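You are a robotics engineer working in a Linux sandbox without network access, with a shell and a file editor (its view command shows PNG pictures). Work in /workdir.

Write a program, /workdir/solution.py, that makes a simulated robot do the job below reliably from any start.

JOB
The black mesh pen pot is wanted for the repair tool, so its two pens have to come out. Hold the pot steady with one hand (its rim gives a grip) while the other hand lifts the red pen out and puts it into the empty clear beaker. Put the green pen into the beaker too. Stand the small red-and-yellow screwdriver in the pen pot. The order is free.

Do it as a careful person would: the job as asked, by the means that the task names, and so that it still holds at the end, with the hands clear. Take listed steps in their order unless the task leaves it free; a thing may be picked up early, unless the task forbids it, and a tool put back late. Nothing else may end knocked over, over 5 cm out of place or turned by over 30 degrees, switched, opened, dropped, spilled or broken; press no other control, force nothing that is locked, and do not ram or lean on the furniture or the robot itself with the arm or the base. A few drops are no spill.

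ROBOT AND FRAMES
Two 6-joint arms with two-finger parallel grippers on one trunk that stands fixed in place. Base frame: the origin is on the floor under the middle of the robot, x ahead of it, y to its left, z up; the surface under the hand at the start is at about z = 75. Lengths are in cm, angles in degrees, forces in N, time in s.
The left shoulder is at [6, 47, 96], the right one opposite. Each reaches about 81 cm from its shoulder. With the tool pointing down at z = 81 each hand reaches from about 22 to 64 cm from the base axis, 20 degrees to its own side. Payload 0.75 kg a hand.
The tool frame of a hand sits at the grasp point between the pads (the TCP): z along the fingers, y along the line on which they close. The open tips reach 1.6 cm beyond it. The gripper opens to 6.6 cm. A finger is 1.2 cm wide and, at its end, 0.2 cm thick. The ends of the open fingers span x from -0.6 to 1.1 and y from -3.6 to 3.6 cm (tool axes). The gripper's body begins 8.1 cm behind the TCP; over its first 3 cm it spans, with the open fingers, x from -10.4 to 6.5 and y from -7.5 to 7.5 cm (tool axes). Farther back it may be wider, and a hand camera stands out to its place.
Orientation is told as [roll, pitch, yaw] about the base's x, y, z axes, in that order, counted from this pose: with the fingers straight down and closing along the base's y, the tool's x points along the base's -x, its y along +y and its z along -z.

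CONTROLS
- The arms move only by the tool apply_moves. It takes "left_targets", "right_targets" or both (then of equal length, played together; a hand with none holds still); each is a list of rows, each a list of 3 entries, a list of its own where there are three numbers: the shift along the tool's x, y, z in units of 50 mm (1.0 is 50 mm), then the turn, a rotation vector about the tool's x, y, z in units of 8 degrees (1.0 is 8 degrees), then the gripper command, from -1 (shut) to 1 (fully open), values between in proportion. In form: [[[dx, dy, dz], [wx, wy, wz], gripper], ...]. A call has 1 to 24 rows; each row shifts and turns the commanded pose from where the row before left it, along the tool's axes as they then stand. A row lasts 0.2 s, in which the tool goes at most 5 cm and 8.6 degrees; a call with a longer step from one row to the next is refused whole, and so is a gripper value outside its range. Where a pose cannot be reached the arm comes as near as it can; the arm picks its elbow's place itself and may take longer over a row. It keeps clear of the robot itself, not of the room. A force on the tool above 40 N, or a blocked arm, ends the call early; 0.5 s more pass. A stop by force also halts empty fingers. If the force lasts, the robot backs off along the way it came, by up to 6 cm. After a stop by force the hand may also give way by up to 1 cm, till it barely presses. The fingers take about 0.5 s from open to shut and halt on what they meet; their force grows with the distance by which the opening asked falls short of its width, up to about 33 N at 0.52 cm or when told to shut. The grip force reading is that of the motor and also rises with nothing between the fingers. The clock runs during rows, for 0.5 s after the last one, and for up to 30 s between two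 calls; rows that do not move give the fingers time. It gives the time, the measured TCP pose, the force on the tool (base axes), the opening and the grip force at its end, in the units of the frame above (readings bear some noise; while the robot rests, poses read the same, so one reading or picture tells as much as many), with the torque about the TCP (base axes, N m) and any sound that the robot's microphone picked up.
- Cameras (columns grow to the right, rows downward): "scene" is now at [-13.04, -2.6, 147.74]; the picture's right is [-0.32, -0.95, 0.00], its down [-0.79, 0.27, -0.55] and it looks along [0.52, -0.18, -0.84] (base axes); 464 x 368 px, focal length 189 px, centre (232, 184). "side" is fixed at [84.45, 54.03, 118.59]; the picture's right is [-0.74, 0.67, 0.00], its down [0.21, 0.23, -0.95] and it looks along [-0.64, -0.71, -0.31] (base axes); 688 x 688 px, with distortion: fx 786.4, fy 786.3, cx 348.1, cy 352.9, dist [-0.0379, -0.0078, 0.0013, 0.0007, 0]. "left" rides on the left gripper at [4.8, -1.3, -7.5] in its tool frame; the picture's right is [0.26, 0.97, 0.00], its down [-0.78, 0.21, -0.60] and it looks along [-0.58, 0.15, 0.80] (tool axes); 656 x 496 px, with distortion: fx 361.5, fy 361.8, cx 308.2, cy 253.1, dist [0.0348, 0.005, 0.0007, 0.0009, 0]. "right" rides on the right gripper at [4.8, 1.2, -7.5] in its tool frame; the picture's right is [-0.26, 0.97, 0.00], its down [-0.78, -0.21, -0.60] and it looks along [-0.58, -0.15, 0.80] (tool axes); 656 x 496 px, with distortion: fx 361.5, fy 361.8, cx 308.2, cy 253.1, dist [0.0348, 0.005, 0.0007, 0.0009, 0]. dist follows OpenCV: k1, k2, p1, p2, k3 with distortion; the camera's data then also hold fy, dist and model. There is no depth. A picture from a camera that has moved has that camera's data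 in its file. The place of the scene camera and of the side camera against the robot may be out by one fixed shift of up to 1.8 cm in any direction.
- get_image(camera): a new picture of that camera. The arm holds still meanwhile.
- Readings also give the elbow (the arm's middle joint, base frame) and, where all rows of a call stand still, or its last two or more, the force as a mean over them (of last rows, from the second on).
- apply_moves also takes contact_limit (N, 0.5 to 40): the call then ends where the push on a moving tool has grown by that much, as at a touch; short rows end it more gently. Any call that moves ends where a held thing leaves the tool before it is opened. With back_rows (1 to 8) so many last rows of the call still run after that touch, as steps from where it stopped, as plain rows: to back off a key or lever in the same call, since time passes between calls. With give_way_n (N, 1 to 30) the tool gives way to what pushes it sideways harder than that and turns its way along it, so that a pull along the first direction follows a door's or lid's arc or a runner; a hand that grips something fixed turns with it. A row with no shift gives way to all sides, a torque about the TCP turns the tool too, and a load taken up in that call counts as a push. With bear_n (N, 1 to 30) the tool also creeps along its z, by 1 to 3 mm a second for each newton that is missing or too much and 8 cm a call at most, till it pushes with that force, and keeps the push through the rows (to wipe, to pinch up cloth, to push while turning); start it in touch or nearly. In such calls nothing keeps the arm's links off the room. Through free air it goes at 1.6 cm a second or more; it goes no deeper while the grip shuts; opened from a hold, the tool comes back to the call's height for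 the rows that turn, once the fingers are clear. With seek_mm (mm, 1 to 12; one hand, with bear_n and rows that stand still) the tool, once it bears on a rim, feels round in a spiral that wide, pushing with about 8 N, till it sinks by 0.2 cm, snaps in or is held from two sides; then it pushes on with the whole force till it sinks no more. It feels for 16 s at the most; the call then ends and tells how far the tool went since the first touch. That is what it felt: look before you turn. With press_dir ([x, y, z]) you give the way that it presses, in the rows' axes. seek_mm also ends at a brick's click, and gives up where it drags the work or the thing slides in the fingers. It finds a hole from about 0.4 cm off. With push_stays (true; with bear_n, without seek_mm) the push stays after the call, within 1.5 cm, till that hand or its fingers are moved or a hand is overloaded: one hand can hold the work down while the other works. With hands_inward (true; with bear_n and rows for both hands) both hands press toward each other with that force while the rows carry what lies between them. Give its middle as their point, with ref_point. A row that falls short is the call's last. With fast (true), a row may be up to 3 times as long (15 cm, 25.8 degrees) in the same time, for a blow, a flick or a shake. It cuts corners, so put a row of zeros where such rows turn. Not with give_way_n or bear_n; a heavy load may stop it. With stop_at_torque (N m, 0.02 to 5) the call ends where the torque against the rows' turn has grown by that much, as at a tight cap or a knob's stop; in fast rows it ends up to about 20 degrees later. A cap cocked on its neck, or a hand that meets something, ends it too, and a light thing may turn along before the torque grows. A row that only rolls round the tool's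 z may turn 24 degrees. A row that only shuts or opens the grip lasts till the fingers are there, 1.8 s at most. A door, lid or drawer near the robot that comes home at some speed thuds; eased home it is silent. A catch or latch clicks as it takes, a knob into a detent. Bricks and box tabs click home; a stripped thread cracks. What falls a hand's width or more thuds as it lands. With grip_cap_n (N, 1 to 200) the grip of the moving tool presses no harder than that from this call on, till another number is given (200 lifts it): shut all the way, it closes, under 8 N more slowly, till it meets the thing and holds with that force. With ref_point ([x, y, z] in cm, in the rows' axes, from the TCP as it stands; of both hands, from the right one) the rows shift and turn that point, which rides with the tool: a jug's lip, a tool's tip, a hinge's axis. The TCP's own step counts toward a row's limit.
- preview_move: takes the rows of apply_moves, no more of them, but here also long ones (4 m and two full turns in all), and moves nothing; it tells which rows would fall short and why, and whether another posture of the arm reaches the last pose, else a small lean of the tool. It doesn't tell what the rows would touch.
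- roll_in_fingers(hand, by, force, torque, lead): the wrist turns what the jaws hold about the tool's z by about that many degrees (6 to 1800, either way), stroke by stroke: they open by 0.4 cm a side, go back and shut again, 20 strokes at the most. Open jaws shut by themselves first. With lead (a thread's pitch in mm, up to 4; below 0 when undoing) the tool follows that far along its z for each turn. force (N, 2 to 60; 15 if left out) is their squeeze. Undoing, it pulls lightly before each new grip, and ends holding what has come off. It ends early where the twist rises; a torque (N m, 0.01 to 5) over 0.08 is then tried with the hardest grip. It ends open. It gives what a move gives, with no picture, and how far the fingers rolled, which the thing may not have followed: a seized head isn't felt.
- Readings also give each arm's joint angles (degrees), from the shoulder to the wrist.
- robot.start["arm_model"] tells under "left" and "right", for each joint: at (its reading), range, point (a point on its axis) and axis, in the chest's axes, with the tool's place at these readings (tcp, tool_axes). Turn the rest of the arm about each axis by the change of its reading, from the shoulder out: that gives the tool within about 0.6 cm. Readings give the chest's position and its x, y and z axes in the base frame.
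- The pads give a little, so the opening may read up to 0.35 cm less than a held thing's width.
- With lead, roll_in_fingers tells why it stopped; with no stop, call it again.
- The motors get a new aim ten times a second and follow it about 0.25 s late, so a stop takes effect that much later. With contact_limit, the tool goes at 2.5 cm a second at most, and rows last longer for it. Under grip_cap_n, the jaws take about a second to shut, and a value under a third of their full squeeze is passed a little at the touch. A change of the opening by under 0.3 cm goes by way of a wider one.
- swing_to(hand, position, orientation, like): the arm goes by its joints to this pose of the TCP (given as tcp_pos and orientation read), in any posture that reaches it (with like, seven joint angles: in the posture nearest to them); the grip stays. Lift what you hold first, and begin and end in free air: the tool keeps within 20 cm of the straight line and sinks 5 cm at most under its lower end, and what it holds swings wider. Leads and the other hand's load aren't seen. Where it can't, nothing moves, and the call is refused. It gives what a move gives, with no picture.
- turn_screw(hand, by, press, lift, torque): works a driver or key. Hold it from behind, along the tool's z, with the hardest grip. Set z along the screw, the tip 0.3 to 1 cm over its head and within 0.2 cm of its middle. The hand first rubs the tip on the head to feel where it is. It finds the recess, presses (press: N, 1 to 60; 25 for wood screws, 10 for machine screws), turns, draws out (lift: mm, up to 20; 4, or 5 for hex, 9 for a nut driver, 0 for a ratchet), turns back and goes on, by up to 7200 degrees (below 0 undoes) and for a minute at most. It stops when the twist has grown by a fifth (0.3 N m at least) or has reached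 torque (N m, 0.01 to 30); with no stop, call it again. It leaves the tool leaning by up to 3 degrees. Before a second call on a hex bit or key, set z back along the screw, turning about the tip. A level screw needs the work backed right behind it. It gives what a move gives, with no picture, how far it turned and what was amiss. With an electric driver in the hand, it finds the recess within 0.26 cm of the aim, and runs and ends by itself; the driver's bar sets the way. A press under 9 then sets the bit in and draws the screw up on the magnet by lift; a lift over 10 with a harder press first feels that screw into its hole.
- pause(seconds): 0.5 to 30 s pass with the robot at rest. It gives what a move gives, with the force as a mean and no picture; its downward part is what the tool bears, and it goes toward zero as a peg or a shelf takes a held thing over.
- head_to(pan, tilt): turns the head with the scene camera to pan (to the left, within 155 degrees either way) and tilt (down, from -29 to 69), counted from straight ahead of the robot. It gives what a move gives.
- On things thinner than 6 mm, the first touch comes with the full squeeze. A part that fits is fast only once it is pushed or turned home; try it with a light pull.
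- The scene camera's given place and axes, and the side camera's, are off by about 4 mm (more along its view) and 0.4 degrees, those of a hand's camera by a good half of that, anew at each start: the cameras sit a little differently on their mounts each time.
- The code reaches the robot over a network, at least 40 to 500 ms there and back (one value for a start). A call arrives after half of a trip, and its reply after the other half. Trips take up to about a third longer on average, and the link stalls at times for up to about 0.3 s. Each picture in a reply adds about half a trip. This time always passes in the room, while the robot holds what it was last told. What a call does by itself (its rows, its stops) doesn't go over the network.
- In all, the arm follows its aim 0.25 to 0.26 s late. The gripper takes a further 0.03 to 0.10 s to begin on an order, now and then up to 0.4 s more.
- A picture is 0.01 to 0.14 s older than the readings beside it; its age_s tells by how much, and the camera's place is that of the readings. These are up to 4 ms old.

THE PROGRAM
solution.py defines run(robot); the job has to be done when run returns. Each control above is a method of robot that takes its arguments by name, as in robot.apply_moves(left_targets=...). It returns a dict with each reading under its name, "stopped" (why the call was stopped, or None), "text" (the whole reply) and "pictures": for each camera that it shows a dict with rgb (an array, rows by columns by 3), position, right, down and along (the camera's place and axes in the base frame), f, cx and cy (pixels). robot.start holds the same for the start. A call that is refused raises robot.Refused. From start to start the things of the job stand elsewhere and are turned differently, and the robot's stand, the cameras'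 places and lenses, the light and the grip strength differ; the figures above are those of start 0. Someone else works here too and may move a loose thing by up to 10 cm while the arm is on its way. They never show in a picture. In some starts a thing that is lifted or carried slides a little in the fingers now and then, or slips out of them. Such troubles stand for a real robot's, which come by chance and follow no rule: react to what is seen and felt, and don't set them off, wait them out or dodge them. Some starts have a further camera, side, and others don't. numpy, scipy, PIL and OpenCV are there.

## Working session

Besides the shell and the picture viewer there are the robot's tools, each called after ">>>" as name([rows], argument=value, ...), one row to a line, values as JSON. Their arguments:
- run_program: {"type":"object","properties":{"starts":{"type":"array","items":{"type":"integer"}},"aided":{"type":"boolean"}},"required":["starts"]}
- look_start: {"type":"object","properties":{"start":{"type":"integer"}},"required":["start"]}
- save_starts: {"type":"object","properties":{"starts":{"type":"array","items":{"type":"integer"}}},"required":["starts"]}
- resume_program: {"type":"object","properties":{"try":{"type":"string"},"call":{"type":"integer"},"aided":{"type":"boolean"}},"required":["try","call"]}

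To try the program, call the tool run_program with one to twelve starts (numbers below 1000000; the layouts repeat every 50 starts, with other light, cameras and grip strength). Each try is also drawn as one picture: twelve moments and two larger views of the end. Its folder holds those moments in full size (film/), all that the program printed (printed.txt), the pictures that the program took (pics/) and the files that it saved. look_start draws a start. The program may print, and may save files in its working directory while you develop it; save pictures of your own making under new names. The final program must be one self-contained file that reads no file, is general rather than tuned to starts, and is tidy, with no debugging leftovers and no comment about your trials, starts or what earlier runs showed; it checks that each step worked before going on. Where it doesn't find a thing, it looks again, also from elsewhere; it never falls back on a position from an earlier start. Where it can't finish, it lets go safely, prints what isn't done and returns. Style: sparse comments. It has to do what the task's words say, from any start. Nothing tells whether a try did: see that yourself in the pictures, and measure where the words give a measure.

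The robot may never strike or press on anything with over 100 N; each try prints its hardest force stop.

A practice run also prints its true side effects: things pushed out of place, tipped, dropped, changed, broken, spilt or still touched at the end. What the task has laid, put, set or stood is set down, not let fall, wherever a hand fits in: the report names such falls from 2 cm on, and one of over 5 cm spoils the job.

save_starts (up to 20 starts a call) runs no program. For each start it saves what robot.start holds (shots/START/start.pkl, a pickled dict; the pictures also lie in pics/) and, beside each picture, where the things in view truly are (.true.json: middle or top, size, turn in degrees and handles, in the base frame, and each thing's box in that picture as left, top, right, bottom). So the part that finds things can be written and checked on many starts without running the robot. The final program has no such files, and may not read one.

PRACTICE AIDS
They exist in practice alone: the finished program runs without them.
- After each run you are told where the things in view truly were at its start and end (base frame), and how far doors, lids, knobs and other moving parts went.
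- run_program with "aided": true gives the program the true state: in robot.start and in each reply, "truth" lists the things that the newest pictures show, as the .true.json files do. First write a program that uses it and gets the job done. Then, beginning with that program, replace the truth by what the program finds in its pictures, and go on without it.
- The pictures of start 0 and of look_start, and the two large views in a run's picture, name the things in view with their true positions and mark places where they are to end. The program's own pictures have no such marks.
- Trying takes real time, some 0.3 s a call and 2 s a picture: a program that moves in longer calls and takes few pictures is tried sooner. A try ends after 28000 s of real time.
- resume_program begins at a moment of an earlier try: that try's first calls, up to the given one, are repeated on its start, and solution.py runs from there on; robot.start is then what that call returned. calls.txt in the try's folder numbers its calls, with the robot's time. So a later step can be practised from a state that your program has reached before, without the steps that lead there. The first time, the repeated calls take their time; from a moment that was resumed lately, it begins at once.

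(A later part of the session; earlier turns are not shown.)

```bash
cd /workdir && cat src/f_rod.py && grep -n "def follow_rod" -A32 src/h_look.py && grep -n "def table_grasps" -A40 src/g_plan.py
```

```text
class Rod:
    """A pen or screwdriver, measured from the foot on which it is to stand.

    shape: (distance, radius); bands: (from, to, map that stands out there);
    borders: (distance, side on which the map is higher, map); metal, grips: (from, to).
    """

    def __init__(self, name, shape, bands, borders, metal, grips):
        self.name, self.shape, self.metal, self.grips = name, np.array(shape).T, metal, grips
        self.length, self.girth = shape[-1][0], self.shape[1].max()
        self.bands, self.free_gap = bands, 2 * self.girth + 0.9
        marks = [(s, turn, 0, channel) for a, b, channel in bands for turn in (-90, 90)
                 for s in np.linspace(a, b, int((b - a) / 0.4) + 1)]
        marks += [(s, turn, side, channel) for s, side, channel in borders
                  for turn in (-24, -8, 8, 24)]
        self.marks = np.array(marks).T
        self.foot = self.axis = self.place = None

    def radius(self, s):
        return np.interp(s, *self.shape)

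    def at(self, s):
        return self.foot + np.multiply.outer(s, self.axis)

    def spheres(self, count=12):
        s = np.linspace(0.3, self.length - 0.3, count)
        return np.c_[self.at(s), self.radius(s)]

    def outline(self, view, x, tilt):
        """Edge pixels for the foot at x[:3] and the axis through x[3:]."""
        s, turn, side, channel = self.marks[..., None]
        axis = unit(x[..., None, 3:] - x[..., None, :3])
        centre = x[..., None, :3] + s * axis
        across = unit(np.cross(axis, view.true_eye(tilt) - centre))
        radial = np.cos(turn * DEG) * np.cross(across, axis) + np.sin(turn * DEG) * across
        inward = np.where(side, side * axis, -radial)
        uv, normal = drawn(view, centre + self.radius(s) * radial, inward, tilt)
        return uv, normal, channel[:, 0].astype(int)

    def band(self, view, x, tilt, index=0):
        """For points along a band: whether they are in sight, and whether its colour is there."""
        a, b, channel = self.bands[index]
        axis = unit(x[..., None, 3:] - x[..., None, :3])
        uv = view.pixels(x[..., None, :3] + np.linspace(a, b, 12)[:, None] * axis, tilt)
        return sample(view.free, uv), view.tint(uv, channel)

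    def colour(self, view, x, tilt):
        free, tinted = self.band(view, x, tilt)
        share = dot(free, tinted) / np.maximum(free.sum(-1), 3)
        for index in range(1, len(self.bands)):
            free, tinted = self.band(view, x, tilt, index)
            share *= 1 - 0.7 * np.mean(free * (1 - tinted), axis=-1)
        return share

    def glint(self, view, x, tilt):
        """The share of the metal part that shows streaks along the rod."""
        points = x[:3] + np.linspace(*self.metal, 10)[:, None] * unit(x[3:] - x[:3])
        uv, width = view.pixels(points, tilt), 0.2 * view.scale(points[0])
        along = unit(uv[-1] - uv[0])
        across = along[::-1] * [1, -1]
        probes = uv + np.linspace(-width, width, 9)[:, None, None] * across
        slope = sample(view.slopes(0.5)[DARK], probes)
        streak = np.mean(abs(slope @ across) - abs(slope @ along), axis=0)
        return np.mean(np.clip(streak / 0.08, 0, 1) * sample(view.free, uv))

    def contrast(self, view, guesses, tilt):
        """A rough score of each guess's edges."""
        scale = view.scale(np.median(guesses[:, 3:], axis=0))
        uv, normal, channel = self.outline(view, guesses, tilt)
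        slopes, score = view.slopes(max(0.2 * scale, 1.5), WIRE * scale), 0
        for c in set(channel):
            pick = channel == c
            rise = dot(sample(slopes[c], uv[:, pick]), normal[:, pick])
            score = score + dot(np.tanh(rise / 0.12), sample(view.free, uv[:, pick]))
        return score

    def plausible(self, view, x, others):
        """Low for poses that are seen end on or that pass through other rods."""
        axis = unit(x[..., 3:] - x[..., :3])
        sine = norm(np.cross(axis, unit(view.eye - x[..., :3])), axis=-1)
        s = np.linspace(0.5, 0.85 * self.length, 24)[:, None]
        line = x[..., None, :3] + s * axis[..., None, :]
        weight = np.clip(sine / 0.4, 0.4, 1)
        for other in others:
            apart = distances(line, other.spheres(30)[:26, :3]).min((-1, -2))
            weight = weight * np.clip(apart / 0.75, 0.4, 1)
        return weight

    def fit(self, view, guesses, belief, tilt, others=()):
        """The best fit and its quality; belief(guess) gives a prior's mean and covariance."""
        def outline(x):
            return self.outline(view, x, tilt)

        guesses = guesses[np.argsort(-self.colour(view, guesses, tilt))[:1500]]
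        score = self.contrast(view, guesses, tilt) * self.plausible(view, guesses, others)
        scale = view.scale(np.median(guesses[:, 3:], axis=0))
        grain, fits = np.clip(scale / 18, 0.7, 1.6), []
        slopes = view.slopes(grain, WIRE * scale)
        for _ in range(10):
            guess = guesses[np.argmax(score)]
            score = score - 0.15 * score.max() * np.exp(-norm(guesses - guess, axis=1) / 2)
            prior, cov = belief(guess)
            x, _, matched, visible = fit_outline(outline, slopes, view.free, guess, prior, cov,
                                                 grain * np.array([5, 3.5, 2.5, 2.5]), 2.0)
            matched -= 0.5 * (x - prior) @ np.linalg.solve(cov, x - prior)
            matched *= self.colour(view, x, tilt) * self.plausible(view, x, others)
            fits.append((matched * (1 + self.glint(view, x, tilt)), matched / max(visible, 20), x))
        _, quality, x = max(fits, key=lambda fit: fit[0])
        return x, quality

    def fit_standing(self, view, vessel, tilt, others=()):
        """The rod stands on the vessel's floor and leans on its rim."""
        n, level = 8000, min(vessel.height, self.length - 1.2)
        give = 0.12 if self.length > vessel.height + 3 else 0.8

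        def belief(guess):
            along = np.r_[0, 0, 0, unit(np.cross(UP, guess[3:] - vessel.foot))]
            return guess, np.diag([0.6, 0.6, 0.2, give, give, 0.02]) ** 2 + np.outer(along, along)

        foot = disc(n, vessel.bore - self.radius(0) + 0.1) + (FLOOR + 0.1) * UP
        head = heading(azimuths(n)) * (vessel.bore - 1.15 * self.girth) + level * UP
        guesses = np.hstack([vessel.foot + foot, vessel.foot + head])
        return self.fit(view, guesses, belief, tilt, others)

    def fit_lying(self, view, allowed):
        """Guesses start from pixels of the rod's colour whose spots on the table are allowed."""
        a, b, channel = self.bands[0]
        tint = view.maps[channel] - cv2.blur(view.maps[channel], (61, 61))
        rows, columns = np.nonzero((tint > 0.5 * TINT[channel]) * view.free)
        spots = view.spots(np.c_[columns, rows], TABLE + self.radius(self.grips[0]))
        spots = spots[allowed(spots)]
        if not len(spots):
            return None, 0
        cells = np.unique(np.round(spots / 0.3), axis=0) * 0.3
        n = min(60 * len(cells) + 4000, 40000)
        seeds = cells[RNG.integers(len(cells), size=n)] + RNG.uniform(-0.15, 0.15, (n, 3))
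        seeds[:, 2] = spots[0, 2]
        axis = heading(azimuths(n))
        foot = seeds - RNG.triangular(a, (a + b) / 2, b, (n, 1)) * axis
        loose = np.kron(np.ones((2, 2)), np.diag([1, 1, 0.25])) + np.diag([0.5, 0.5, 0.2] * 2)
        return self.fit(view, np.hstack([foot, foot + self.length * axis]),
                        lambda guess: (guess, loose), np.zeros(3))

    def fit_held(self, view, like):
        """Its pose in the tool frame, slid or swung from that of `like`, and its cover there."""
        s = (PINCH - like.foot) @ like.axis
        sigma, fits = [0.3, 0.2, 3 * DEG, 1 * DEG], []
        for spreads in ((1.5, 0.4), (6, 1.5, 0.4)):
            best = np.zeros(4)
            for spread in spreads:
                change = best + spread * RNG.normal(size=(1000, 4)) * RNG.uniform(size=(1000, 4))
                change[:2] = np.zeros(4), best
                slide, aside, swing, skew = (change * sigma).T[..., None]
                axis = about(1, swing[:, 0]) @ like.axis + skew * [0, 1, 0]
                foot = like.at(s) + aside * np.cross(like.axis, [0, 1, 0]) - (s + slide) * axis
                cover = self.cover(view, view.p + foot @ view.R.T, axis @ view.R.T)
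                doubt = np.sum(np.log1p(change[:, ::2] ** 2) + change[:, 1::2] ** 2 / 2, axis=1)
                score = cover - (1.5 + 0.01 * abs(cover)) * (doubt + 2 * (doubt > 0))
                k = np.argmax(score)
                best = change[k]
            fits.append((score[k], np.r_[foot[k], foot[k] + axis[k]], cover[k]))
        return max(fits, key=lambda fit: fit[0])[1:]

    def cover(self, view, foot, axis):
        """The length in pixels over which the bands stand out from both sides, less the rest."""
        across = unit(np.cross(axis, view.eye - foot))[:, None]
        offsets, total = np.array([-0.6, 0, 0.6, -1.8, 1.8])[:, None, None, None] * across, 0
        offsets[:3] += 0.85 * np.cross(across, axis[:, None])
        for a, b, channel in self.bands:
            if channel != DARK:
                s = np.linspace(a - 0.2, b + 0.2, 24)[:, None]
                uv = view.pixels(foot[:, None] + s * axis[:, None] + self.radius(s) * offsets)
                tint = sample(view.maps[channel] - view.levels[channel], uv) / TINT[channel]
                beside = tint[3:].max(0, initial=0)
                tint = np.clip((tint[:3] - beside) / np.maximum(1 - beside, 0.4), 0, 1)
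                vote = np.maximum(2 * tint - 1, -sample(view.free, uv[:3]))
                total = total + dot(vote, norm(np.gradient(uv[:3], axis=2), axis=-1)).mean(0)
        return total

    def carried(self, pivot):
        """A copy of the rod as it would sit in the fingers."""
        rod = copy(self)
        rod.axis = -heading(0, pivot)
        rod.foot = PINCH - self.grips[1] * rod.axis
        return rod

    def put(self, x, place):
        self.foot, self.axis, self.place = x[:3], unit(x[3:] - x[:3]), place


def track(view, rods, tilt, spread):
    """Shift standing rods as one onto their edges; returns the share of those that were seen."""
    def outline(shift):
        parts = [rod.outline(view, x + shift, tilt) for rod, x in zip(rods, ends)]
        return [np.concatenate(part) for part in zip(*parts)]

    ends = [rod.at([0, 11]).ravel() for rod in rods]
    along = np.r_[0, 0, 0, unit(np.cross(UP, ends[0][3:] - rods[0].place.foot))]
    cov = spread ** 2 * (np.diag([1, 1, 0.5, 0.4, 0.4, 0.1]) ** 2 + np.outer(along, along))
    shifts = RNG.multivariate_normal(np.zeros(6), cov, 800)
    score = sum(rod.contrast(view, x + shifts, tilt) for rod, x in zip(rods, ends))
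    start = shifts[np.argmax(score - 0.3 * dot(shifts @ np.linalg.inv(cov), shifts))]
    slopes = view.slopes(1.5, WIRE * view.scale(ends[0][3:]))
    shift, _, matched, visible = fit_outline(outline, slopes, view.free, start, np.zeros(6), cov,
                                             (5, 4, 4), 2.0)
    for rod, x in zip(rods, ends):
        rod.put(x + shift, rod.place)
    return matched / max(visible, 12)


def pen(name, channel):
    return Rod(name, [(0, 0.42), (4, 0.5), (8.7, 0.48), (12.1, 0.42), (12.2, 0.33), (14.2, 0.08)],
               [(0.5, 8.4, channel), (9, 11.9, DARK)], [(0.1, 1, channel), (8.7, -1, channel)],
               (12.4, 13.8), (9.2, 12.2))


def screwdriver():
    shape = [(0, 0.12), (3.75, 0.14), (3.8, 0.33), (4.5, 0.42), (4.6, 0.53), (5.8, 0.65),
             (7.6, 0.65), (8.15, 0.5), (8.8, 0.62), (9.4, 0.66), (10, 0.62), (10.65, 0.52),
             (11.05, 0.68), (11.35, 0.87), (11.65, 0.6)]
    return Rod("screwdriver", shape,
               [(7.2, 10.45, RED), (4.1, 6.95, YELLOW), (11.35, 11.35, YELLOW)],
               [(3.8, 1, RED), (4.55, -1, RED), (7.07, 1, RED), (10.65, -1, RED)],
               (0.5, 3.5), (9.3, 9.6))
88:    def follow_rod(self, view, arm, rod):
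89-        """Renew the pose of a rod that ought to be about where it was."""
90-        if rod.place is ON_TABLE:
91-            ends = rod.at([0, rod.length])
92-            quality = self.spot_lying(view, rod, rod.at(7), 6, least=0.2)
93-            if quality < 0.53 and norm(rod.at([0, rod.length]) - ends, axis=1).max() > 2.5:
94-                rod.put(ends.ravel(), None)
95-            return rod.place is ON_TABLE
96-        if not self.spot_vessel(view, arm, rod.place) and rod.place.missing(view, arm.tilt, 45):
97-            return False
98-        track(view, self.contents(rod.place), arm.tilt, 0.25)
99-        return track(view, [rod], arm.tilt, 0.08) > 0.35
100-
101-    def inspect(self, arm, vessel, lean=60, **wishes):
102-        """A close picture of a vessel that also renews its place."""
103-        for _ in range(4):
104-            mouth = vessel.foot + (vessel.height - (0 if arm.load else 2)) * UP
105-            view = self.look_at(arm, mouth, 23 if arm.load else 19, (0, lean), **wishes)
106-            if self.spot_vessel(view, arm, vessel):
107-                return view
108-            if not self.spot_vessel(view, arm, vessel, mouth):
109-                wishes = {"shunned": [*wishes.get("shunned", []), view.eye - mouth]}
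110-        for rod in self.contents(vessel):
111-            rod.place = None
112-        vessel.foot = None
113-        raise Trouble(f"the {vessel.name} is not where it was")
114-
115-    def scan(self, arms, spots, level):
116-        """Yields pictures of spots on the table, each from the nearer free arm."""
117-        for spot in spots:
118-            point = np.r_[spot[:2], level]
119-            arm = self.nearest(arms, point)
120-            try:
183:    def table_grasps(self, arm, rod, alone):
184-        n, across = 1000, unit(np.cross(UP, rod.axis))
185-        z = -UP @ rotation(RNG.uniform(-50, 50, (n, 1)) * DEG * across)
186-        plans = self.pinches(arm, rod, z)
187-        lowest = (plans.p + plans.R @ TIP)[:, 2] - 0.5 * abs(plans.R[:, 2, 0])
188-        touch = np.where((plans.pivot > 0) & (rod is self.driver), TOUCH_FROM_ABOVE, TOUCH)
189-        under = rod.at(plans.s)[:, 2] - rod.radius(plans.s) + touch
190-        plans.p += z * ((under - lowest) / z[:, 2])[:, None]
191-        plans.entry, plans.exit = 5 * unit(UP - z), np.tile(7 * UP, (n, 1))
192-        walls = np.vstack([vessel.spheres() - [0, 0, depth, 0]
193-                           for vessel in self.vessels for depth in (3, 5, 7, 9)])
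194-        plans.cost += 6 * barrier(finger_room(plans.p, plans.R, TABLE_GAP, walls), -0.4, 1.2)
195-        return self.rate(arm, plans, TABLE_GAP, alone)
196-
197-    def rod_grasps(self, arm, rod, alone=False):
198-        n, vessel = 40000, rod.place
199-        if vessel not in self.vessels:
200-            return self.table_grasps(arm, rod, alone)
201-        z = -heading(azimuths(n), np.arccos(RNG.uniform(0.33, 1, n)))
202-        plans = self.pinches(arm, rod, z)
203-        aside = RNG.uniform(-1, 1, (n, 3)) * [0.3, 0.6, 0] * RNG.choice([0, 1, 1], (n, 1))
204-        y, steep = plans.R[..., 1], RNG.choice([0, 0.4, 1, 3], (n, 1))
205-        plans.p += turned(plans.R, aside)
206-        plans.entry = 5 * unit(rod.axis + steep * (UP - y * y[:, 2:]))
207-        plans.exit = np.tile(vessel.foot + (vessel.height + 2.5) * UP - rod.foot, (n, 1))
208-        plans.cost += norm(aside, axis=1) / 2
209-        sight = turned(inverse(plans.R), vessel.foot + 2 * UP - plans.p - plans.entry) - arm.eye
210-        _, down, along = arm.sight @ sight.T
211-        plans.cost += np.minimum(penalty(np.arctan2(down, along), -34 * DEG, -26 * DEG), 4)
212-        body = rod.at(np.linspace(*rod.grips, 12) + 0.25)
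213-        plans.cost += 4 * barrier(bite(plans.p, plans.R, PEN_GAP, body), 0.1, 0.65)
214-        rim = vessel.spheres()
215-        rim = rim[norm(rim[:, :3] - rod.at(11), axis=1) < 4]
216-        plans = plans[finger_room(plans.p, plans.R, PEN_GAP, rim) > 0].best(n)
217-        way = plans.p + np.array([0, 0.12, 0.25, 0.45])[:, None, None] * plans.entry
218-        swept = -bite(way, plans.R, PEN_GAP, rim[:, :3]) - rim[0, 3]
219-        clear = np.minimum(finger_room(way, plans.R, PEN_GAP, rim), swept)
220-        plans.cost += 2 * barrier(clear.min(0), -0.05, 0.4)
221-        ends = TIP + [[x, y * (PEN_GAP / 2 + 0.12), 0] for x in (-0.4, 0, 0.4) for y in (-1, 1)]
222-        ends = plans.p[:, None] + ends @ inverse(plans.R)
223-        for other in self.contents(vessel):
```

```bash
cd /workdir && ls runs | tail -30; for d in runs/057* runs/054*; do echo $d; ls $d | head -20; done; cat dev/wrap.py
```

```text
044_start254
044_start262
045_start211
046_start211
047_start211
049_start211
050_start262
051_start135
051_start211
051_start262
052_start211
052_start262
053_start211
054_start104
054_start19
054_start21
054_start211
054_start262
054_start40
055_start104
056_start104
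056_start19
056_start211
056_start262
056_start40
057_start104
057_start19
057_start211
057_start262
057_start40
runs/057_start104
calls.txt
film
film.png
log.pkl
ovl
pics
printed.txt
solution.py
trace.txt
views.pkl
runs/057_start19
calls.txt
film
film.png
log.pkl
ovl
pics
printed.txt
solution.py
trace.txt
views.pkl
runs/057_start211
calls.txt
film
film.png
log.pkl
ovl
pics
printed.txt
solution.py
trace.txt
views.pkl
runs/057_start262
calls.txt
film
film.png
log.pkl
ovl
pics
printed.txt
solution.py
trace.txt
views.pkl
runs/057_start40
calls.txt
film
film.png
log.pkl
ovl
pics
printed.txt
solution.py
trace.txt
views.pkl
runs/054_start104
calls.txt
film
film.png
log.pkl
ovl
pics
printed.txt
solution.py
trace.txt
views.pkl
runs/054_start19
calls.txt
film
film.png
log.pkl
ovl
pics
printed.txt
solution.py
trace.txt
views.pkl
runs/054_start21
calls.txt
film
film.png
log.pkl
ovl
pics
printed.txt
solution.py
trace.txt
views.pkl
runs/054_start211
calls.txt
film
film.png
log.pkl
ovl
pics
printed.txt
solution.py
trace.txt
views.pkl
runs/054_start262
calls.txt
film
film.png
log.pkl
ovl
pics
printed.txt
solution.py
trace.txt
views.pkl
runs/054_start40
calls.txt
film
film.png
log.pkl
ovl
pics
printed.txt
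solution.py
trace.txt
views.pkl
import pickle,glob,traceback,time,os
import numpy as np
class Rec:
    def __init__(s,robot):
        s._r=robot; s.start=robot.start; s.Refused=robot.Refused; s.log=[]; s.last=robot.start; s.n=0; s.views=[]
    def note(s,**k): s.log.append(('note',k,None))
    def __getattr__(s,n):
        def f(**k):
            o=getattr(s._r,n)(**k); s.log.append((n,k,o)); s.n+=1
            if n!='get_image': s.last=o
            ex=[l for l in o['text'].split('\n') if any(w in l for w in('reach','sound','heard','slip','left the'))]
            if o['stopped'] or ex: s.say('  [call',s.n,n,o['stopped'],ex,']')
            return o
        return f
    def say(s,*a): print(s.n,*a,file=open('trace.txt','a'))
def load(files):
    g={}
    src='\n\n'.join(open(f).read() for f in files)
    open('/tmp/built.py','w').write(src)
    exec(compile(src,'/tmp/built.py','exec'),g); return g
def spy(g,r):
    import cv2
    np.set_printoptions(precision=2,suppress=True,linewidth=200); os.makedirs('ovl',exist_ok=True)
    def pr(*a): r.say('PRINT',*a); print(r.n,' '.join(map(str,a))[:110])
    g['print']=pr; g['say']=r.say
    def draw(view,uv,col,txt):
        if not hasattr(view,'im'): view.im=(255*(view.picture['rgb'][...,::-1]/255.)**.65).astype(np.uint8).copy(); view.k=0; view.n=r.n
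        for u in uv: cv2.circle(view.im,np.round(np.clip(u,-999,999)*16).astype(int).tolist(),12,col,-1,cv2.LINE_AA,4)
        cv2.putText(view.im,f'{view.n} {txt}',(4,488-20*view.k),0,.55,col,1); view.k+=1; cv2.imwrite(f'ovl/{view.n:03d}.jpg',view.im)
    sn=g['Job'].snap
    def snap(s,arm):
        v=sn(s,arm); r.views.append(dict(n=r.n,arm=arm.name,arms={a.name:dict(p=a.p,R=a.R,q=a.q,gap=a.gap,eye=a.eye,lens=a.lens,sight=a.sight,tilt=a.tilt,load=a.load and (a.load.name,a.load.foot,a.load.axis)) for a in s.arms},fits=[])); v.rec=r.views[-1]; draw(v,[],(255,255,255),arm.name); return v
    g['Job'].snap=snap
    V,R=g['Vessel'],g['Rod']; vf,rf=V.fit,R.fit
    def vfit(s,view,prior,cov,guesses=None):
        o=vf(s,view,prior,cov,guesses)+(s.quality,); x=o[0]; r.say('   ',s.name,'wide' if guesses is not None else '','q',np.round(o[2:],2),'of %d'%(s.foot is not None and s.shown(view,x[3:])),x[:3],'d',x[:3]-prior[:3],'tilt',np.degrees(x[3:]).round(1))
        view.rec['fits'].append((s.name,)+tuple(o)); u,_,c=s.outline(view,x); draw(view,u[c>=0],(0,255,0) if o[2]>.5 else (0,0,255),f'{s.name} {o[2]:.2f}'); return o[:2]
    def rfit(s,view,guesses,spread,tilt,*a):
        x,q=rf(s,view,guesses,spread,tilt,*a); r.say('   ',s.name,'q',round(q,2),x[:3],g['unit'](x[3:]-x[:3]))
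        view.rec['fits'].append((s.name,x,tilt,q)); draw(view,s.outline(view,x,tilt)[0],(255,255,0) if q>.45 else (255,0,255),f'{s.name} {q:.2f}'); return x,q
    V.fit,R.fit=vfit,rfit
    fh=R.fit_held
    def hfit(s,view,like):
        x,q=fh(s,view,like); a=g['unit'](x[3:]-x[:3]); r.say('    held',s.name,'cover %.0f s %.1f pv %.0f'%(q,(g['PINCH']-x[:3])@a,np.degrees(np.arctan2(-a[0],-a[2]))))
        if q>10: draw(view,s.outline(view,(view.p+x.reshape(2,3)@view.R.T).ravel(),np.zeros(3))[0],(255,255,0),f'held {s.name} {q:.0f}')
        return x,q
    R.fit_held=hfit
    tk=g['track']
    def track(view,rods,tilt,spread):
        a=rods[0].at(11.5); q=tk(view,rods,tilt,spread); r.say('    track',len(rods),rods[0].name,'q',round(q,2),'tool shift',(rods[0].at(11.5)-a)@view.R)
        if spread<.2: x=rods[0].at([0,11]).ravel(); view.rec['fits'].append((rods[0].name,x,tilt,q)); draw(view,rods[0].outline(view,x,tilt)[0],(255,255,0),f'track {q:.2f}')
        return q
    g['track']=track
    def wrapm(C,n,after=None):
        f=getattr(C,n)
        def w(s,*a,**k):
            if not after: r.say(n,*[getattr(x,'name',None) or (hasattr(x,'cost') and 'cost %.1f'%x.cost+(' s %.1f pivot %.0f'%(x.s,np.degrees(x.pivot)) if hasattr(x,'pivot') else '')) or '' for x in a])
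            o=f(s,*a,**k)
            if after: after(s,*a,**k)
            return o
        setattr(C,n,w)
    for n in 'find_vessel find_rod look_into hold_pot release_pot pick stand close_in sink_onto put_back sort_out'.split():
        if hasattr(g['Job'],n): wrapm(g['Job'],n)
    wrapm(g['Arm'],'glide',lambda s,p,R,*a,**k:r.say('      glide',s.name,p,'err',s.p-p,'F',r.last[s.name+'_ft_force'],'gap',s.gap))
    wrapm(g['Arm'],'heave',lambda s,h,*a,**k:r.say('      heave',s.name,round(h,2),s.p,'gap',s.gap))
    wrapm(g['Arm'],'grip',lambda s,o,*a,**k:r.say('      grip',s.name,o,'gap',s.gap,r.last[s.name+'_grasp_force']))
def disturb(g,r):
    J=g['Job']; done=set(); rng=np.random.default_rng(int(1e4*abs(r.start['left_tcp_pos'][2]+r.start['right_tcp_pos'][0])))
    def shift(s,th):
        for _ in range(99):
            d=g['heading'](rng.uniform(0,6.3))*rng.uniform(3,9.5)
            if th is s.driver or (22<th.foot[0]+d[0]<38 and all(np.linalg.norm(th.foot+d-v.foot)>10 for v in s.vessels if v is not th)): break
        for x in [th]+s.contents(th): x.foot=x.foot+d
        g['print']('SHIFT',th.name,d[:2].round(1))
    ins=J.inspect
    def inspect(s,arm,*a,**k):
        if getattr(s,'fake',0): s.fake=0; return s.snap(arm)
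        return ins(s,arm,*a,**k)
    J.inspect=inspect
    def hook(n,which):
        f=getattr(J,n)
        def w(s,*a):
            th=which(s,*a)
            if th and (n,th.name) not in done: done.add((n,th.name)); shift(s,th); s.fake=th is not s.driver
            try: return f(s,*a)
            finally: s.fake=0
        setattr(J,n,w)
    hook('hold_pot',lambda s:s.pot); hook('stand',lambda s,a:s.goals[a.load]); hook('take',lambda s,a,rods:rods[0] is s.driver and s.driver)
def go(robot,files,shaken=False):
    g=load(files); r=Rec(robot); spy(g,r)
    if shaken: disturb(g,r)
    try: g['run'](r)
    except Exception as e: r.say(traceback.format_exc()); print('CRASH',repr(e))
    finally:
        for n,k,o in r.log:
            if o and n=='get_image':
                o.pop('text',None)
                for p in o['pictures'].values(): p.pop('rgb')
        pickle.dump(r.views,open('views.pkl','wb')); pickle.dump((robot.start,r.log),open('log.pkl','wb'))
```

```bash
cd /workdir && for d in runs/054* runs/056* runs/057*; do echo $d; grep "pv" $d/printed.txt | cut -c1-110; done; sed -n 1,60p runs/057_start104/trace.txt | cut -c1-170
```

```text
runs/054_start104
21 pv67 0.07 e0.05 g1.11
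41 pv67 0.01 e0.01 g1.11 trig 0.5/-33/81
64 pv-68 -0.03 e-0.05 g1.11
82 pv-65 0.05 e0.03 g1.11
runs/054_start19
21 pv66 0.08 e0.06 g1.07
41 pv66 0.06 e0.04 g1.12 trig 0.2/0/16
62 pv-67 0.01 e-0.01 g1.12 pin 0.0/-4/1
104 pv-67 0.02 e-0.02 g1.12 pin 0.1/-8/0
runs/054_start21
23 pv67 0.05 e0.03 g1.11
46 pv67 -0.03 e-0.05 g1.11
64 pv-68 0.01 e0.02 g1.11
83 pv-67 0.05 e0.01 g1.08 trig 0.3/0/-1
runs/054_start211
26 pv65 -0.07 e-0.06 g1.13
61 pv66 -0.14 -0.00 e-0.02 g1.13 trig 0.4/-15/0
84 pv-68 0.01 e-0.03 g1.14
103 pv-66 0.08 e0.06 g1.13
runs/054_start262
21 pv65 0.08 e0.09 g1.09
39 pv66 0.01 e-0.00 g1.09
71 pv-68 -0.22 0.05 e-0.02 g1.09
93 pv-67 0.06 e0.02 g1.12
runs/054_start40
33 pv63 -0.19 -0.05 e-0.05 g1.11
53 pv64 -0.02 e-0.05 g1.12
71 pv-65 0.02 e-0.07 g1.12
88 pv-64 0.08 e0.07 g1.09
runs/056_start104
runs/056_start19
runs/056_start211
runs/056_start262
runs/056_start40
runs/057_start104
26 pv67 0.07 e0.09 lat0.10 g1.20/1.11 cap+0.62 y-3 pin 0.1/1/4 trig 0.8/3/51 butt 0.3/0/3 dome 0.2/2/5
49 pv67 0.06 e0.09 lat-0.11 g1.17/1.08 cap+0.40 y-3 pin 0.1/-4/3
75 pv-68 -0.04 e0.05 lat-0.00 g1.20/1.11 cap+0.00 y+0 pin 0.0/0/-6 trig 0.1/4/0
100 pv-66 0.02 e0.10 lat-0.11 g1.20/1.11 cap-0.14 y-1 trig 0.4/2/0 dome 0.6/136/-1
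runs/057_start19
29 pv66 0.06 e0.17 lat0.02 g1.20/1.10 cap+0.40 y-3 trig 0.1/-6/0
56 pv65 0.07 e0.20 lat-0.00 g1.20/1.12 cap+0.30 y-1 trig 0.1/-3/0
81 pv-67 0.00 e0.13 lat0.02 g1.23/1.12 cap+0.22 y-2
110 pv-65 0.07 e0.03 lat-0.17 g1.23/1.12 cap-0.22 y+3
runs/057_start211
30 pv66 0.02 e0.05 lat0.06 g1.23/1.13 cap+0.49 y-3 trig 0.2/-9/0
56 pv66 0.02 e0.14 lat-0.08 g1.21/1.10 cap+0.04 y-1
91 pv-68 -0.15 0.00 e0.12 lat-0.01 g1.23/1.16 cap+0.09 y-1
126 pv-66 -0.17 -0.09 e-0.01 lat-0.15 g1.22/1.14 cap-0.36 y+3
runs/057_start262
30 pv65 -0.01 e-0.02 lat-0.13 g1.22/1.16 cap-0.27 y+1
52 pv66 -0.05 e-0.05 lat-0.15 g1.22/1.12 cap-0.27 y+0 trig 0.3/-1/-1
80 pv-68 0.01 e-0.00 lat-0.00 g1.19/1.12 cap+0.14 y-1
106 pv-68 0.09 e0.22 lat-0.07 g1.22/1.12 cap-0.14 y+0 trig 0.1/-3/-3
runs/057_start40
58 pv64 -0.10 0.07 e0.10 lat0.03 g1.20/1.09 cap-0.09 y+1
91 pv64 -0.12 0.08 e0.16 lat0.01 g1.22/1.09 cap-0.14 y+3
118 pv-64 0.08 e0.23 lat0.02 g1.19/1.08 cap+0.17 y-2
151 pv-63 -0.14 -0.02 e0.06 lat-0.02 g1.19/1.09 cap+0.17 y-1
0 find_rod  screwdriver
2     screwdriver q 0.81 [58.02 -9.87 75.07] [-0.9  -0.43  0.03]
4     screwdriver q 0.86 [57.94 -9.82 74.91] [-0.9  -0.44  0.01]
5 pick right screwdriver cost 3.0 s 9.6 pivot 67
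7 sink_onto right cost 3.0 s 9.6 pivot 67  
8     screwdriver q 0.93 [57.77 -9.52 75.3 ] [-0.9  -0.43 -0.01]
9       glide right [ 47.4  -14.51  81.83] err [-0.  -0.  -0.3] F [15.4, 13.0, -6.1] gap 4.59
10     screwdriver q 0.97 [57.78 -9.58 75.34] [-0.9  -0.43 -0.02]
11       glide right [ 47.4  -14.57  81.82] err [ 0.03 -0.    0.08] F [15.1, 12.1, -5.7] gap 4.59
12     screwdriver q 0.91 [57.8  -9.54 75.31] [-0.9  -0.43 -0.01]
13       glide right [ 48.69 -13.81  78.31] err [-0.09  0.16  0.17] F [-13.0, -10.1, 4.1] gap 2.19
14     screwdriver q 0.94 [57.7  -9.6  75.35] [-0.9  -0.44  0.  ]
15       glide right [ 48.62 -13.86  78.52] err [-0.23 -0.08 -0.15] F [-11.9, -9.2, 3.6] gap 2.19
16       glide right [ 48.62 -13.86  78.52] err [0.1  0.03 0.09] F [-14.0, -12.0, 3.0] gap 2.19
17       heave right -0.84 [ 48.75 -13.98  78.07] gap 2.19
18     screwdriver q 0.96 [57.72 -9.65 75.36] [-0.9  -0.43  0.01]
19       heave right -0.35 [ 48.63 -14.07  77.65] gap 2.19
20       heave right -0.18 [ 48.55 -14.04  77.56] gap 2.19
21       heave right -0.15 [ 48.27 -14.15  77.14] gap 2.19
23       grip right 0 gap 1.2 4.1
24       grip right 0 gap 1.11 33.2
25       grip right 0 gap 1.2 4.7
26 PRINT pv67 0.07 e0.09 lat0.10 g1.20/1.11 cap+0.62 y-3 pin 0.1/1/4 trig 0.8/3/51 butt 0.3/0/3 dome 0.2/2/5
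27       heave right 2.5 [ 48.81 -13.61  79.24] gap 2.19
28       grip right 2.2 gap 2.19 0.1
29       glide right [ 47.36 -14.6   82.02] err [ 0.16 -0.01  0.29] F [13.8, 11.5, -7.4] gap 2.19
29 pick right screwdriver cost 2.3 s 9.6 pivot 67
30 sink_onto right cost 2.3 s 9.6 pivot 67  
31     screwdriver q 0.95 [57.92 -9.5  75.24] [-0.93 -0.37 -0.01]
32       glide right [ 47.24 -13.84  81.84] err [ 0.02 -0.06 -0.06] F [-13.0, -12.8, 1.6] gap 4.59
33     screwdriver q 0.93 [57.87 -9.48 75.24] [-0.93 -0.37 -0.01]
34       glide right [ 47.2  -13.84  81.82] err [-0.01 -0.02  0.  ] F [-10.8, -10.5, 2.1] gap 4.59
35     screwdriver q 0.9 [57.87 -9.47 75.31] [-0.93 -0.37 -0.01]
36       glide right [ 48.46 -13.09  78.32] err [-0.11  0.23 -0.07] F [-12.4, -11.7, 5.4] gap 2.19
37     screwdriver q 0.94 [57.79 -9.59 75.33] [-0.93 -0.37  0.  ]
38       glide right [ 48.38 -13.17  78.51] err [-0.01 -0.02 -0.04] F [-4.6, -2.6, -8.0] gap 2.19
39       heave right -0.72 [ 48.25 -13.33  77.83] gap 2.19
40     screwdriver q 0.98 [57.82 -9.63 75.27] [-0.93 -0.37  0.01]
41       heave right -0.24 [ 48.25 -13.36  77.69] gap 2.19
42       heave right -0.2 [ 48.29 -13.28  77.62] gap 2.19
43       heave right -0.17 [ 48.31 -13.44  77.37] gap 2.19
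44       heave right -0.09 [ 48.19 -13.54  77.16] gap 2.19
46       grip right 0 gap 1.17 4.2
47       grip right 0 gap 1.08 32.7
48       grip right 0 gap 1.2 3.6
49 PRINT pv67 0.06 e0.09 lat-0.11 g1.17/1.08 cap+0.40 y-3 pin 0.1/-4/3
50       heave right 2.5 [ 48.88 -13.09  79.54] gap 2.19
51       grip right 2.2 gap 2.19 0.1
52       glide right [ 47.11 -13.91  82.  ] err [-0.01  0.   -0.07] F [14.6, 11.8, -8.1] gap 2.19
52 pick right screwdriver cost 4.5 s 9.6 pivot -68
54 sink_onto right cost 4.5 s 9.6 pivot -68  
55     screwdriver q 0.83 [58.55 -9.82 75.31] [-0.94 -0.33  0.03]
56       glide right [ 48.45 -13.38  82.24] err [ 0.   -0.1  -0.05] F [-12.8, -11.3, 3.3] gap 4.59
57     screwdriver q 0.82 [58.58 -9.79 75.3 ] [-0.94 -0.33  0.02]
58       glide right [ 48.46 -13.33  82.16] err [ 0.09 -0.07 -0.05] F [-3.2, -2.7, 5.5] gap 4.59
59     screwdriver q 0.84 [58.53 -9.74 75.31] [-0.94 -0.33  0.02]
60       glide right [ 49.64 -12.63  78.69] err [-0.15  0.08 -0.01] F [-14.2, -11.5, 4.8] gap 2.19
61     screwdriver q 0.85 [58.41 -9.89 75.44] [-0.95 -0.32  0.02]
62       glide right [ 49.5  -12.72  78.82] err [ 0.08  0.1  -0.12] F [15.1, 14.4, -7.3] gap 2.19
63       heave right -0.63 [ 49.34 -12.8   78.18] gap 2.19
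```

```bash
cd /workdir && cat src/d_view.py && sed -n 1,87p src/h_look.py
```

```text
# ---------------------------------------------------------------- pictures

HIDDEN, DARK, RED, GREEN, YELLOW = range(-1, 4)
TINT = {DARK: 0.6, RED: 0.45, GREEN: 0.22, YELLOW: 0.45}
WIRE, FLOOR = 0.17, 0.35

# Edges of one finger in the tool frame, y counted from its pad at the tip.
FINGER_EDGES = np.array([
    [[-0.25, 0.016, 1.53], [-1.839, 0.452, -3.0]],
    [[-0.05, 0.002, 1.674], [0.6, 0.002, 1.674]],
    [[0.857, 0.425, 1.3], [1.554, 1.756, -2.0]]])
FINGER_BLADE = np.array(
    [[x, y, 1.67] for x in (-0.2, 0.8) for y in (0, 0.28)]
    + [[x, y, -4.3] for x in (-2.3, 2.05) for y in (0.58, 2.7)]
    + [[x, y, -7.0] for x in (-2.8, 2.0) for y in (0.65, 2.8)])
FINGER_KNUCKLE = np.array([[1.9 + 1.05 * np.cos(a), y, -5.3 + 1.05 * np.sin(a)]
                           for a in np.arange(12) * 30 * DEG for y in (0.6, 2.8)])


class View:
    """A picture of a hand camera, placed by the arm's readings."""

    def __init__(self, picture, arm, other=None):
        self.picture, self.R = picture, arm.R
        self.axes = np.array([picture["right"], picture["down"], picture["along"]])
        self.p = picture["position"] - arm.R @ arm.lens
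        self.eye = self.p + arm.R @ arm.eye
        rgb = picture["rgb"].astype(np.float32)
        rgb *= 130 / max(np.percentile(rgb, 85), 30)
        self.rgb, self.cache = rgb, {}
        r, g, b = np.moveaxis(np.log(cv2.GaussianBlur(rgb, (0, 0), 0.8) + 12), -1, 0)
        self.maps = np.stack([-np.sqrt(rgb.max(-1)) / 4, r - g, g - (r + b) / 2,
                              g - b - (r - g) / 2])
        self.levels = np.float32([-2.3, *np.median(self.maps[1:], axis=(1, 2))])
        hidden = np.zeros(rgb.shape[:2], np.uint8)
        for part in (FINGER_BLADE, FINGER_KNUCKLE):
            for side in (1, -1):
                corners = self.p + ((part + [0, arm.gap / 2, 0]) * [1, side, 1]) @ self.R.T
                cv2.fillConvexPoly(hidden, cv2.convexHull(self.pixels(corners).astype(np.int32)), 1)
        for centre, radius in zip(*other.spheres(other.q)) if other else ():
            depth = (centre - self.eye) @ self.axes[2]
            if depth > 0.5 * norm(centre - self.eye):
                size = int(picture["f"] * (radius + 0.3) / depth)
                cv2.circle(hidden, self.pixels(centre).astype(int).tolist(), size, 1, -1)
        self.free = 1 - cv2.dilate(hidden, np.ones((9, 9), np.uint8)).astype(np.float32)

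    def pixels(self, points, tilt=None):
        """Where points appear when the hand truly is turned by `tilt` from its reading."""
        if tilt is not None:
            points = self.p + (points - self.p) @ rotation(tilt)
        x, y, z = np.moveaxis((points - self.eye) @ self.axes.T, -1, 0)
        z = np.maximum(z, 0.3 * np.hypot(x, y) + 1e-6)
        x, y, pic = x / z, y / z, self.picture
        k1, k2, p1, p2 = pic.get("dist", np.zeros(5))[:4]
        r = np.minimum(x * x + y * y, 1.5)
        gain = 1 + k1 * r + k2 * r * r + 2 * (p1 * y + p2 * x)
        return np.stack([pic["cx"] - 0.5 + pic["f"] * (x * gain + p2 * r),
                         pic["cy"] - 0.5 + pic.get("fy", pic["f"]) * (y * gain + p1 * r)], -1)

    def spots(self, uv, level):
        """Where the pixels' rays meet a level plane."""
        xy = (uv + 0.5 - [self.picture["cx"], self.picture["cy"]]) / self.picture["f"]
        xy /= 1 + self.picture.get("dist", [0])[0] * dot(xy, xy)[:, None]
        rays = xy @ self.axes[:2] + self.axes[2]
        return self.eye + rays * (level - self.eye[2]) / np.minimum(rays[:, 2:], -1e-3)

    def true_eye(self, tilt):
        return self.p + rotation(tilt) @ (self.eye - self.p)

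    def scale(self, point):
        return self.picture["f"] / norm(point - self.eye)

    def tint(self, uv, channel):
        return np.clip(sample(self.maps[channel] - self.levels[channel], uv) / TINT[channel], 0, 1)

    def slopes(self, blur, wires=0):
        """Gradients of the maps; dark lines thinner than `wires` pixels are wiped out first."""
        key = round(blur * 2) / 2, int(wires / 2) * 2 + 1
        if key not in self.cache:
            brush = cv2.getStructuringElement(cv2.MORPH_ELLIPSE, (key[1], key[1]))
            maps = [cv2.morphologyEx(self.maps[DARK], cv2.MORPH_OPEN, brush), *self.maps[1:]]
            self.cache[key] = [np.dstack(np.gradient(cv2.GaussianBlur(m, (0, 0), key[0]))[::-1])
                               * np.float32(np.hypot(key[0], 1)) for m in maps]
        return self.cache[key]


def sample(image, uv):
    flat = uv.reshape(-1, 2).astype(np.float32)
    sheet = np.resize(flat, (len(flat) // 512 + 1, 512, 2))
    values = cv2.remap(image, sheet, None, cv2.INTER_LINEAR)
    return values.reshape(-1, *image.shape[2:])[:len(flat)].reshape(uv.shape[:-1] + image.shape[2:])


def drawn(view, points, inward, tilt=None):
    uv = view.pixels(points, tilt)
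    return uv, unit(view.pixels(points + 0.02 * inward, tilt) - uv)


def fit_outline(outline, slopes, free, x, prior, cov, reaches, noise=3.0):
    """Pull an outline onto the picture's edges.

    outline(x) gives pixels, their inward normals and the map that rises inward at each.
    Returns the parameters, their covariance, and the numbers of matched and visible points.
    """
    stiffness, x = np.linalg.inv(cov), np.array(x, float)
    for reach in reaches:
        uv, normal, channel = outline(x)
        offsets = np.arange(-reach - 0.5, reach + 0.6, 0.25)
        probes = uv[:, None] + offsets[:, None] * normal[:, None]
        rise = np.zeros(probes.shape[:2])
        for c in set(channel) - {HIDDEN}:
            pick = channel == c
            slope = sample(slopes[c], probes[pick])
            across = dot(slope, normal[pick, None, ::-1] * [1, -1])
            rise[pick] = dot(slope, normal[pick, None]) - 0.7 * abs(across)
        best = np.argmax(rise * np.exp(-0.5 * (offsets / reach) ** 2), axis=1)
        strength = np.clip(rise[np.arange(len(uv)), best] / 0.04 - 0.25, 0, 1)
        edge = uv + offsets[best, None] * normal
        visible = (np.minimum(sample(free, edge), sample(free, uv)) > 0.99) & (channel != HIDDEN)
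        J = np.stack([dot(outline(x + 1e-4 * e)[0] - uv, normal) / 1e-4 for e in np.eye(len(x))], 1)
        miss = offsets[best]
        for _ in range(3):
            weight = visible * strength / (1 + (2.5 * miss / reach) ** 2) / noise ** 2
            H = J.T @ (J * weight[:, None]) + stiffness
            step = np.linalg.solve(H, J.T @ (weight * offsets[best]) + stiffness @ (prior - x))
            miss = offsets[best] - J @ step
        x += step
    matched = visible * strength * (abs(miss) < 0.6 * reaches[-1])
    return x, np.linalg.inv(H), matched.sum(), visible.sum()


def best_shift(field, uv, normal, reach):
    """The best shift of an outline over a gradient field padded by `reach`, and its score."""
    size = 2 * reach + 1
    score = np.zeros((size, size), np.float32)
    for (u, v), (a, b) in zip(np.round(uv).astype(int).tolist(), normal.tolist()):
        if 0 <= u <= field.shape[2] - size and 0 <= v <= field.shape[1] - size:
            score += a * field[0, v:v + size, u:u + size] + b * field[1, v:v + size, u:u + size]
    _, top, _, place = cv2.minMaxLoc(score)
    return np.array(place) - reach, top


def calibrate(arm, picture):
    """Find where the camera sits on the hand from the outline of the open fingers."""
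    arm.eye = arm.lens = arm.R.T @ (picture["position"] - arm.p)
    view = View(picture, arm)
    arm.sight = view.axes @ arm.R
    points, inward = [], []
    for side in (1, -1):
        for (a, b), count in zip(FINGER_EDGES, (24, 8, 20)):
            points.append((np.linspace(a, b, count) + [0, arm.gap / 2, 0]) * [1, side, 1])
            normal = unit(np.cross((b - a) * [1, side, 1], points[-1] - arm.eye))
            core = [0.2, side * (arm.gap / 2 + 0.7), 0] - points[-1]
            inward.append(normal * np.sign(dot(normal, core))[:, None])
    points, inward = np.vstack(points), np.vstack(inward) @ arm.R.T

    def outline(shift):
        uv, normal = drawn(view, arm.p + (points - shift[..., None, :]) @ arm.R.T, inward)
        return uv, normal, np.full(len(points), DARK)

    def silhouette(shift, width):
        uv, normal, _ = outline(shift)
        return (sample(light, uv - width * normal) - sample(light, uv + width * normal)).mean(-1)

    light = np.clip(cv2.GaussianBlur(view.rgb.max(-1), (0, 0), 1.2) / 25 - 1.3, 0, 1)
    shift = np.zeros(3)
    for spread, width in ((0.3, 9), (0.12, 5), (0.04, 3)):
        shifts = shift + RNG.normal(0, spread, (2500, 3))
        shift = shifts[np.argmax(silhouette(shifts, width) + silhouette(shifts, width / 2))]
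    shift = fit_outline(outline, view.slopes(1), np.ones_like(view.free), shift,
                        np.zeros(3), np.eye(3) * 0.25 ** 2, (4, 2.5, 2.5), 2.0)[0]
    arm.eye = arm.lens + shift
    return silhouette(shift, 3)
# ---------------------------------------------------------------- looking

ON_TABLE = "table"
TILT_COV = np.eye(3) * (2.3 * DEG) ** 2
# Where the hand cameras are aimed in a search of the bench.
NEAR_SPOTS = [(29, y) for y in (10, -10, 28, -28)] + [(42, y) for y in (15, -15, 35, -35)]
FAR_SPOTS = [(55, -12), (55, 12), (50, -30), (65, -10)]


class Lookout(Bench):
    """Finds the things and keeps track of them."""

    def go(self, arm, q, opening=FULL_GAP, may_displace=True):
        opening = None if arm.load else opening
        try:
            corners = self.route(arm, q, max(arm.gap, opening or 0))
        except NoRoom:
            if not may_displace or self.holder:
                raise
            self.rest(arm.other, may_displace=False)
            corners = self.route(arm, q, max(arm.gap, opening or 0))
        arm.follow(corners, opening)

    def rest(self, arm, may_displace=True):
        waist = -20 * np.sign(arm.shoulder[1])
        q = np.array([waist, -8, 88, 0, 92, waist]) * DEG
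        if norm(q - arm.q) > 5 * DEG:
            self.go(arm, q, arm.opening, may_displace)

    def nearest(self, arms, point):
        """The one of the free arms that is to look at a point; the other makes way."""
        arm = min(arms, key=lambda arm: norm(arm.shoulder - point))
        if len(arms) > 1:
            self.rest(arm.other)
        return arm

    def snap(self, arm):
        picture = self.robot.get_image(camera=arm.name)["pictures"][arm.name]
        return View(picture, arm, arm.other)

    def look_at(self, arm, point, distance, leans, **wishes):
        self.go(arm, self.view_pose(arm, point, distance, leans, **wishes))
        return self.snap(arm)

    def tune(self, arm):
        """Calibrate a hand's camera, over other ground where the fingers do not stand out."""
        picture = self.robot.start["pictures"][arm.name]
        for y in (28, 16, 38, 8):
            if calibrate(arm, picture) > 0.62:
                return
            ground = [29, y * np.sign(arm.shoulder[1]), TABLE]
            picture = self.look_at(arm, ground, 38, (0, 30)).picture
        calibrate(arm, picture)

    def spot_vessel(self, view, arm, vessel, around=None):
        """Fit a vessel where it was seen last, or anywhere in the picture around a point."""
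        guesses = None
        if around is None:
            prior = np.r_[vessel.foot[:2], (TABLE + vessel.foot[2]) / 2, 0.7 * arm.tilt]
            cov = vessel.cov + np.diag([0.5, 0.5, 0.35]) ** 2
        else:
            prior, cov = np.r_[around[:2], TABLE, 0, 0, 0], np.diag([30, 30, 0.45]) ** 2
            grid = np.mgrid[-24:25:3.5, -24:25:3.5].reshape(2, -1).T
            guesses = prior + np.pad(grid, [(0, 0), (0, 4)])
            shown = sample(view.free, view.pixels(guesses[:, :3] + vessel.height * UP)) > 0
            for known in self.vessels:
                if known is not vessel and known.foot is not None:
                    shown &= norm(guesses[:, :3] - known.foot, axis=1) > 6
            guesses = guesses[shown & (guesses[:, 0] > STAND_FRONT)]
            if not len(guesses):
                return False
        x, cov = vessel.fit(view, prior, block_diag(cov, TILT_COV), guesses)
        if vessel.quality < (0.5 if around is None else 0.6):
            return False
        for rod in self.contents(vessel):
            rod.foot = rod.foot + x[:3] - vessel.foot
        vessel.foot, vessel.cov, arm.tilt = x[:3], cov[:3, :3], x[3:]
        return True

    @staticmethod
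    def spot_lying(view, rod, around, within, least=0.53):
        x, quality = rod.fit_lying(view, lambda s: norm(s[:, :2] - around[:2], axis=1) < within)
        rod.place = None
        if quality > least:
            rod.put(x, ON_TABLE)
        return quality if rod.place else 0
```

```bash
cd /workdir && cat dev/picof.py; cat dev/rp.py | head -50; ls runs/057_start104/pics | head -40; sed -n 15,34p runs/057_start104/calls.txt | cut -c1-120
```

```text
import sys,glob
run=sys.argv[1]; calls=[int(l.split()[0]) for l in open(run+'/calls.txt') if 'get_image' in l]
files=[f for f in sorted(glob.glob(run+'/pics/*.png')) if '/000_' not in f]
print(*[f for c,f in zip(calls,files) if int(sys.argv[2])<=c<=int(sys.argv[3])])
from data import *
g=wrap.load(sorted(glob.glob('/workdir/src/*.py'))); globals().update(g)
def rviews(run,only=None):
    run=run if '/' in run else '/workdir/runs/'+run
    st,log=pickle.load(open(run+'/log.pkl','rb')); V=pickle.load(open(run+'/views.pkl','rb')); rb=types.SimpleNamespace(start=st)
    pics=[o for n,k,o in log if n=='get_image']; files=[f for f in sorted(glob.glob(run+'/pics/*.png')) if '/000_' not in f]
    for rec,o,f in zip(V,pics,files):
        if only and not only(rec): continue
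        A={h:Arm(rb,h) for h in('left','right')}
        for h in A:
            vars(A[h]).update(rec['arms'][h]); l=A[h].load
            if l: A[h].load=mk(l[0]); A[h].load.foot,A[h].load.axis=l[1:]
        h=rec['arm']; pic=dict(o['pictures'][h]); pic['rgb']=cv2.imread(f)[...,::-1].copy()
        v=View(pic,A[h],A['left' if h=='right' else 'right']); v.rec=rec; v.arm=A[h]; v.n=rec['n']; v.truth=o.get('truth'); v.run=run.split('/')[-1]
        yield v
def mk(n): return {'red pen':lambda:pen('red pen',RED),'green pen':lambda:pen('green pen',GREEN),'screwdriver':screwdriver,'pen pot':pen_pot,'beaker':beaker}[n]()
def vessel_of(v):
    f=[f for f in v.rec['fits'] if f[0] in('pen pot','beaker')][-1]; ve=mk(f[0]); ve.foot=f[1][:3]; return ve,f[1][3:]
names=lambda rec:[f[0] for f in rec['fits']]
000_left.json
000_left.png
000_right.json
000_right.png
000_scene.json
000_scene.png
000_side.json
000_side.png
002_right.json
002_right.png
005_right.json
005_right.png
007_right.json
007_right.png
012_right.json
012_right.png
014_right.json
014_right.png
016_right.json
016_right.png
018_right.json
018_right.png
023_right.json
023_right.png
029_right.json
029_right.png
033_right.json
033_right.png
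042_right.json
042_right.png
045_right.json
045_right.png
047_right.json
047_right.png
049_right.json
049_right.png
053_right.json
053_right.png
060_right.json
060_right.png
15 27.1 s get_image
16 28.5 s apply_moves
17 29.6 s apply_moves
18 31.8 s apply_moves
19 31.8 s get_image
20 33.6 s apply_moves
21 35.0 s apply_moves
22 36.2 s apply_moves
23 37.3 s apply_moves
24 37.4 s get_image
25 40.2 s apply_moves
26 41.9 s apply_moves
27 42.0 s get_image
28 43.8 s apply_moves
29 45.7 s apply_moves
30 50.1 s apply_moves
31 51.8 s apply_moves
32 53.6 s apply_moves
33 56.0 s apply_moves
34 56.0 s get_image
```

```bash
cd /workdir && cat > dev/pregrip.py <<'E'
import sys,glob,cv2,numpy as np,json
rows=[]
for run in sys.argv[2:]:
    L=[l.split() for l in open(run+'/calls.txt') if l[0].isdigit()]
    names=[l[3] for l in L]; files=[f for f in sorted(glob.glob(run+'/pics/*.png')) if '/000_' not in f]
    idx=[i for i,n in enumerate(names) if n=='get_image']; F=dict(zip(idx,files))
    t=[float(l[1]) for l in L]
    # first image followed by two long moves and an image
    for i in idx:
        if names[i+1:i+4]==['apply_moves','apply_moves','get_image'] and t[i+1]-t[i]>2.2 and i>20: break
    j=max(k for k in idx if k<i)
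    rows.append(np.hstack([cv2.imread(F[k])[:, 60:560] for k in (j,i,i+3)]))
im=np.vstack(rows); im=(255*(im/255.)**.7).astype(np.uint8)
cv2.imwrite(sys.argv[1],im)
E
python dev/pregrip.py /tmp/a.png runs/057_start104 runs/057_start211 runs/057_start262
```

```text
(no output)
```

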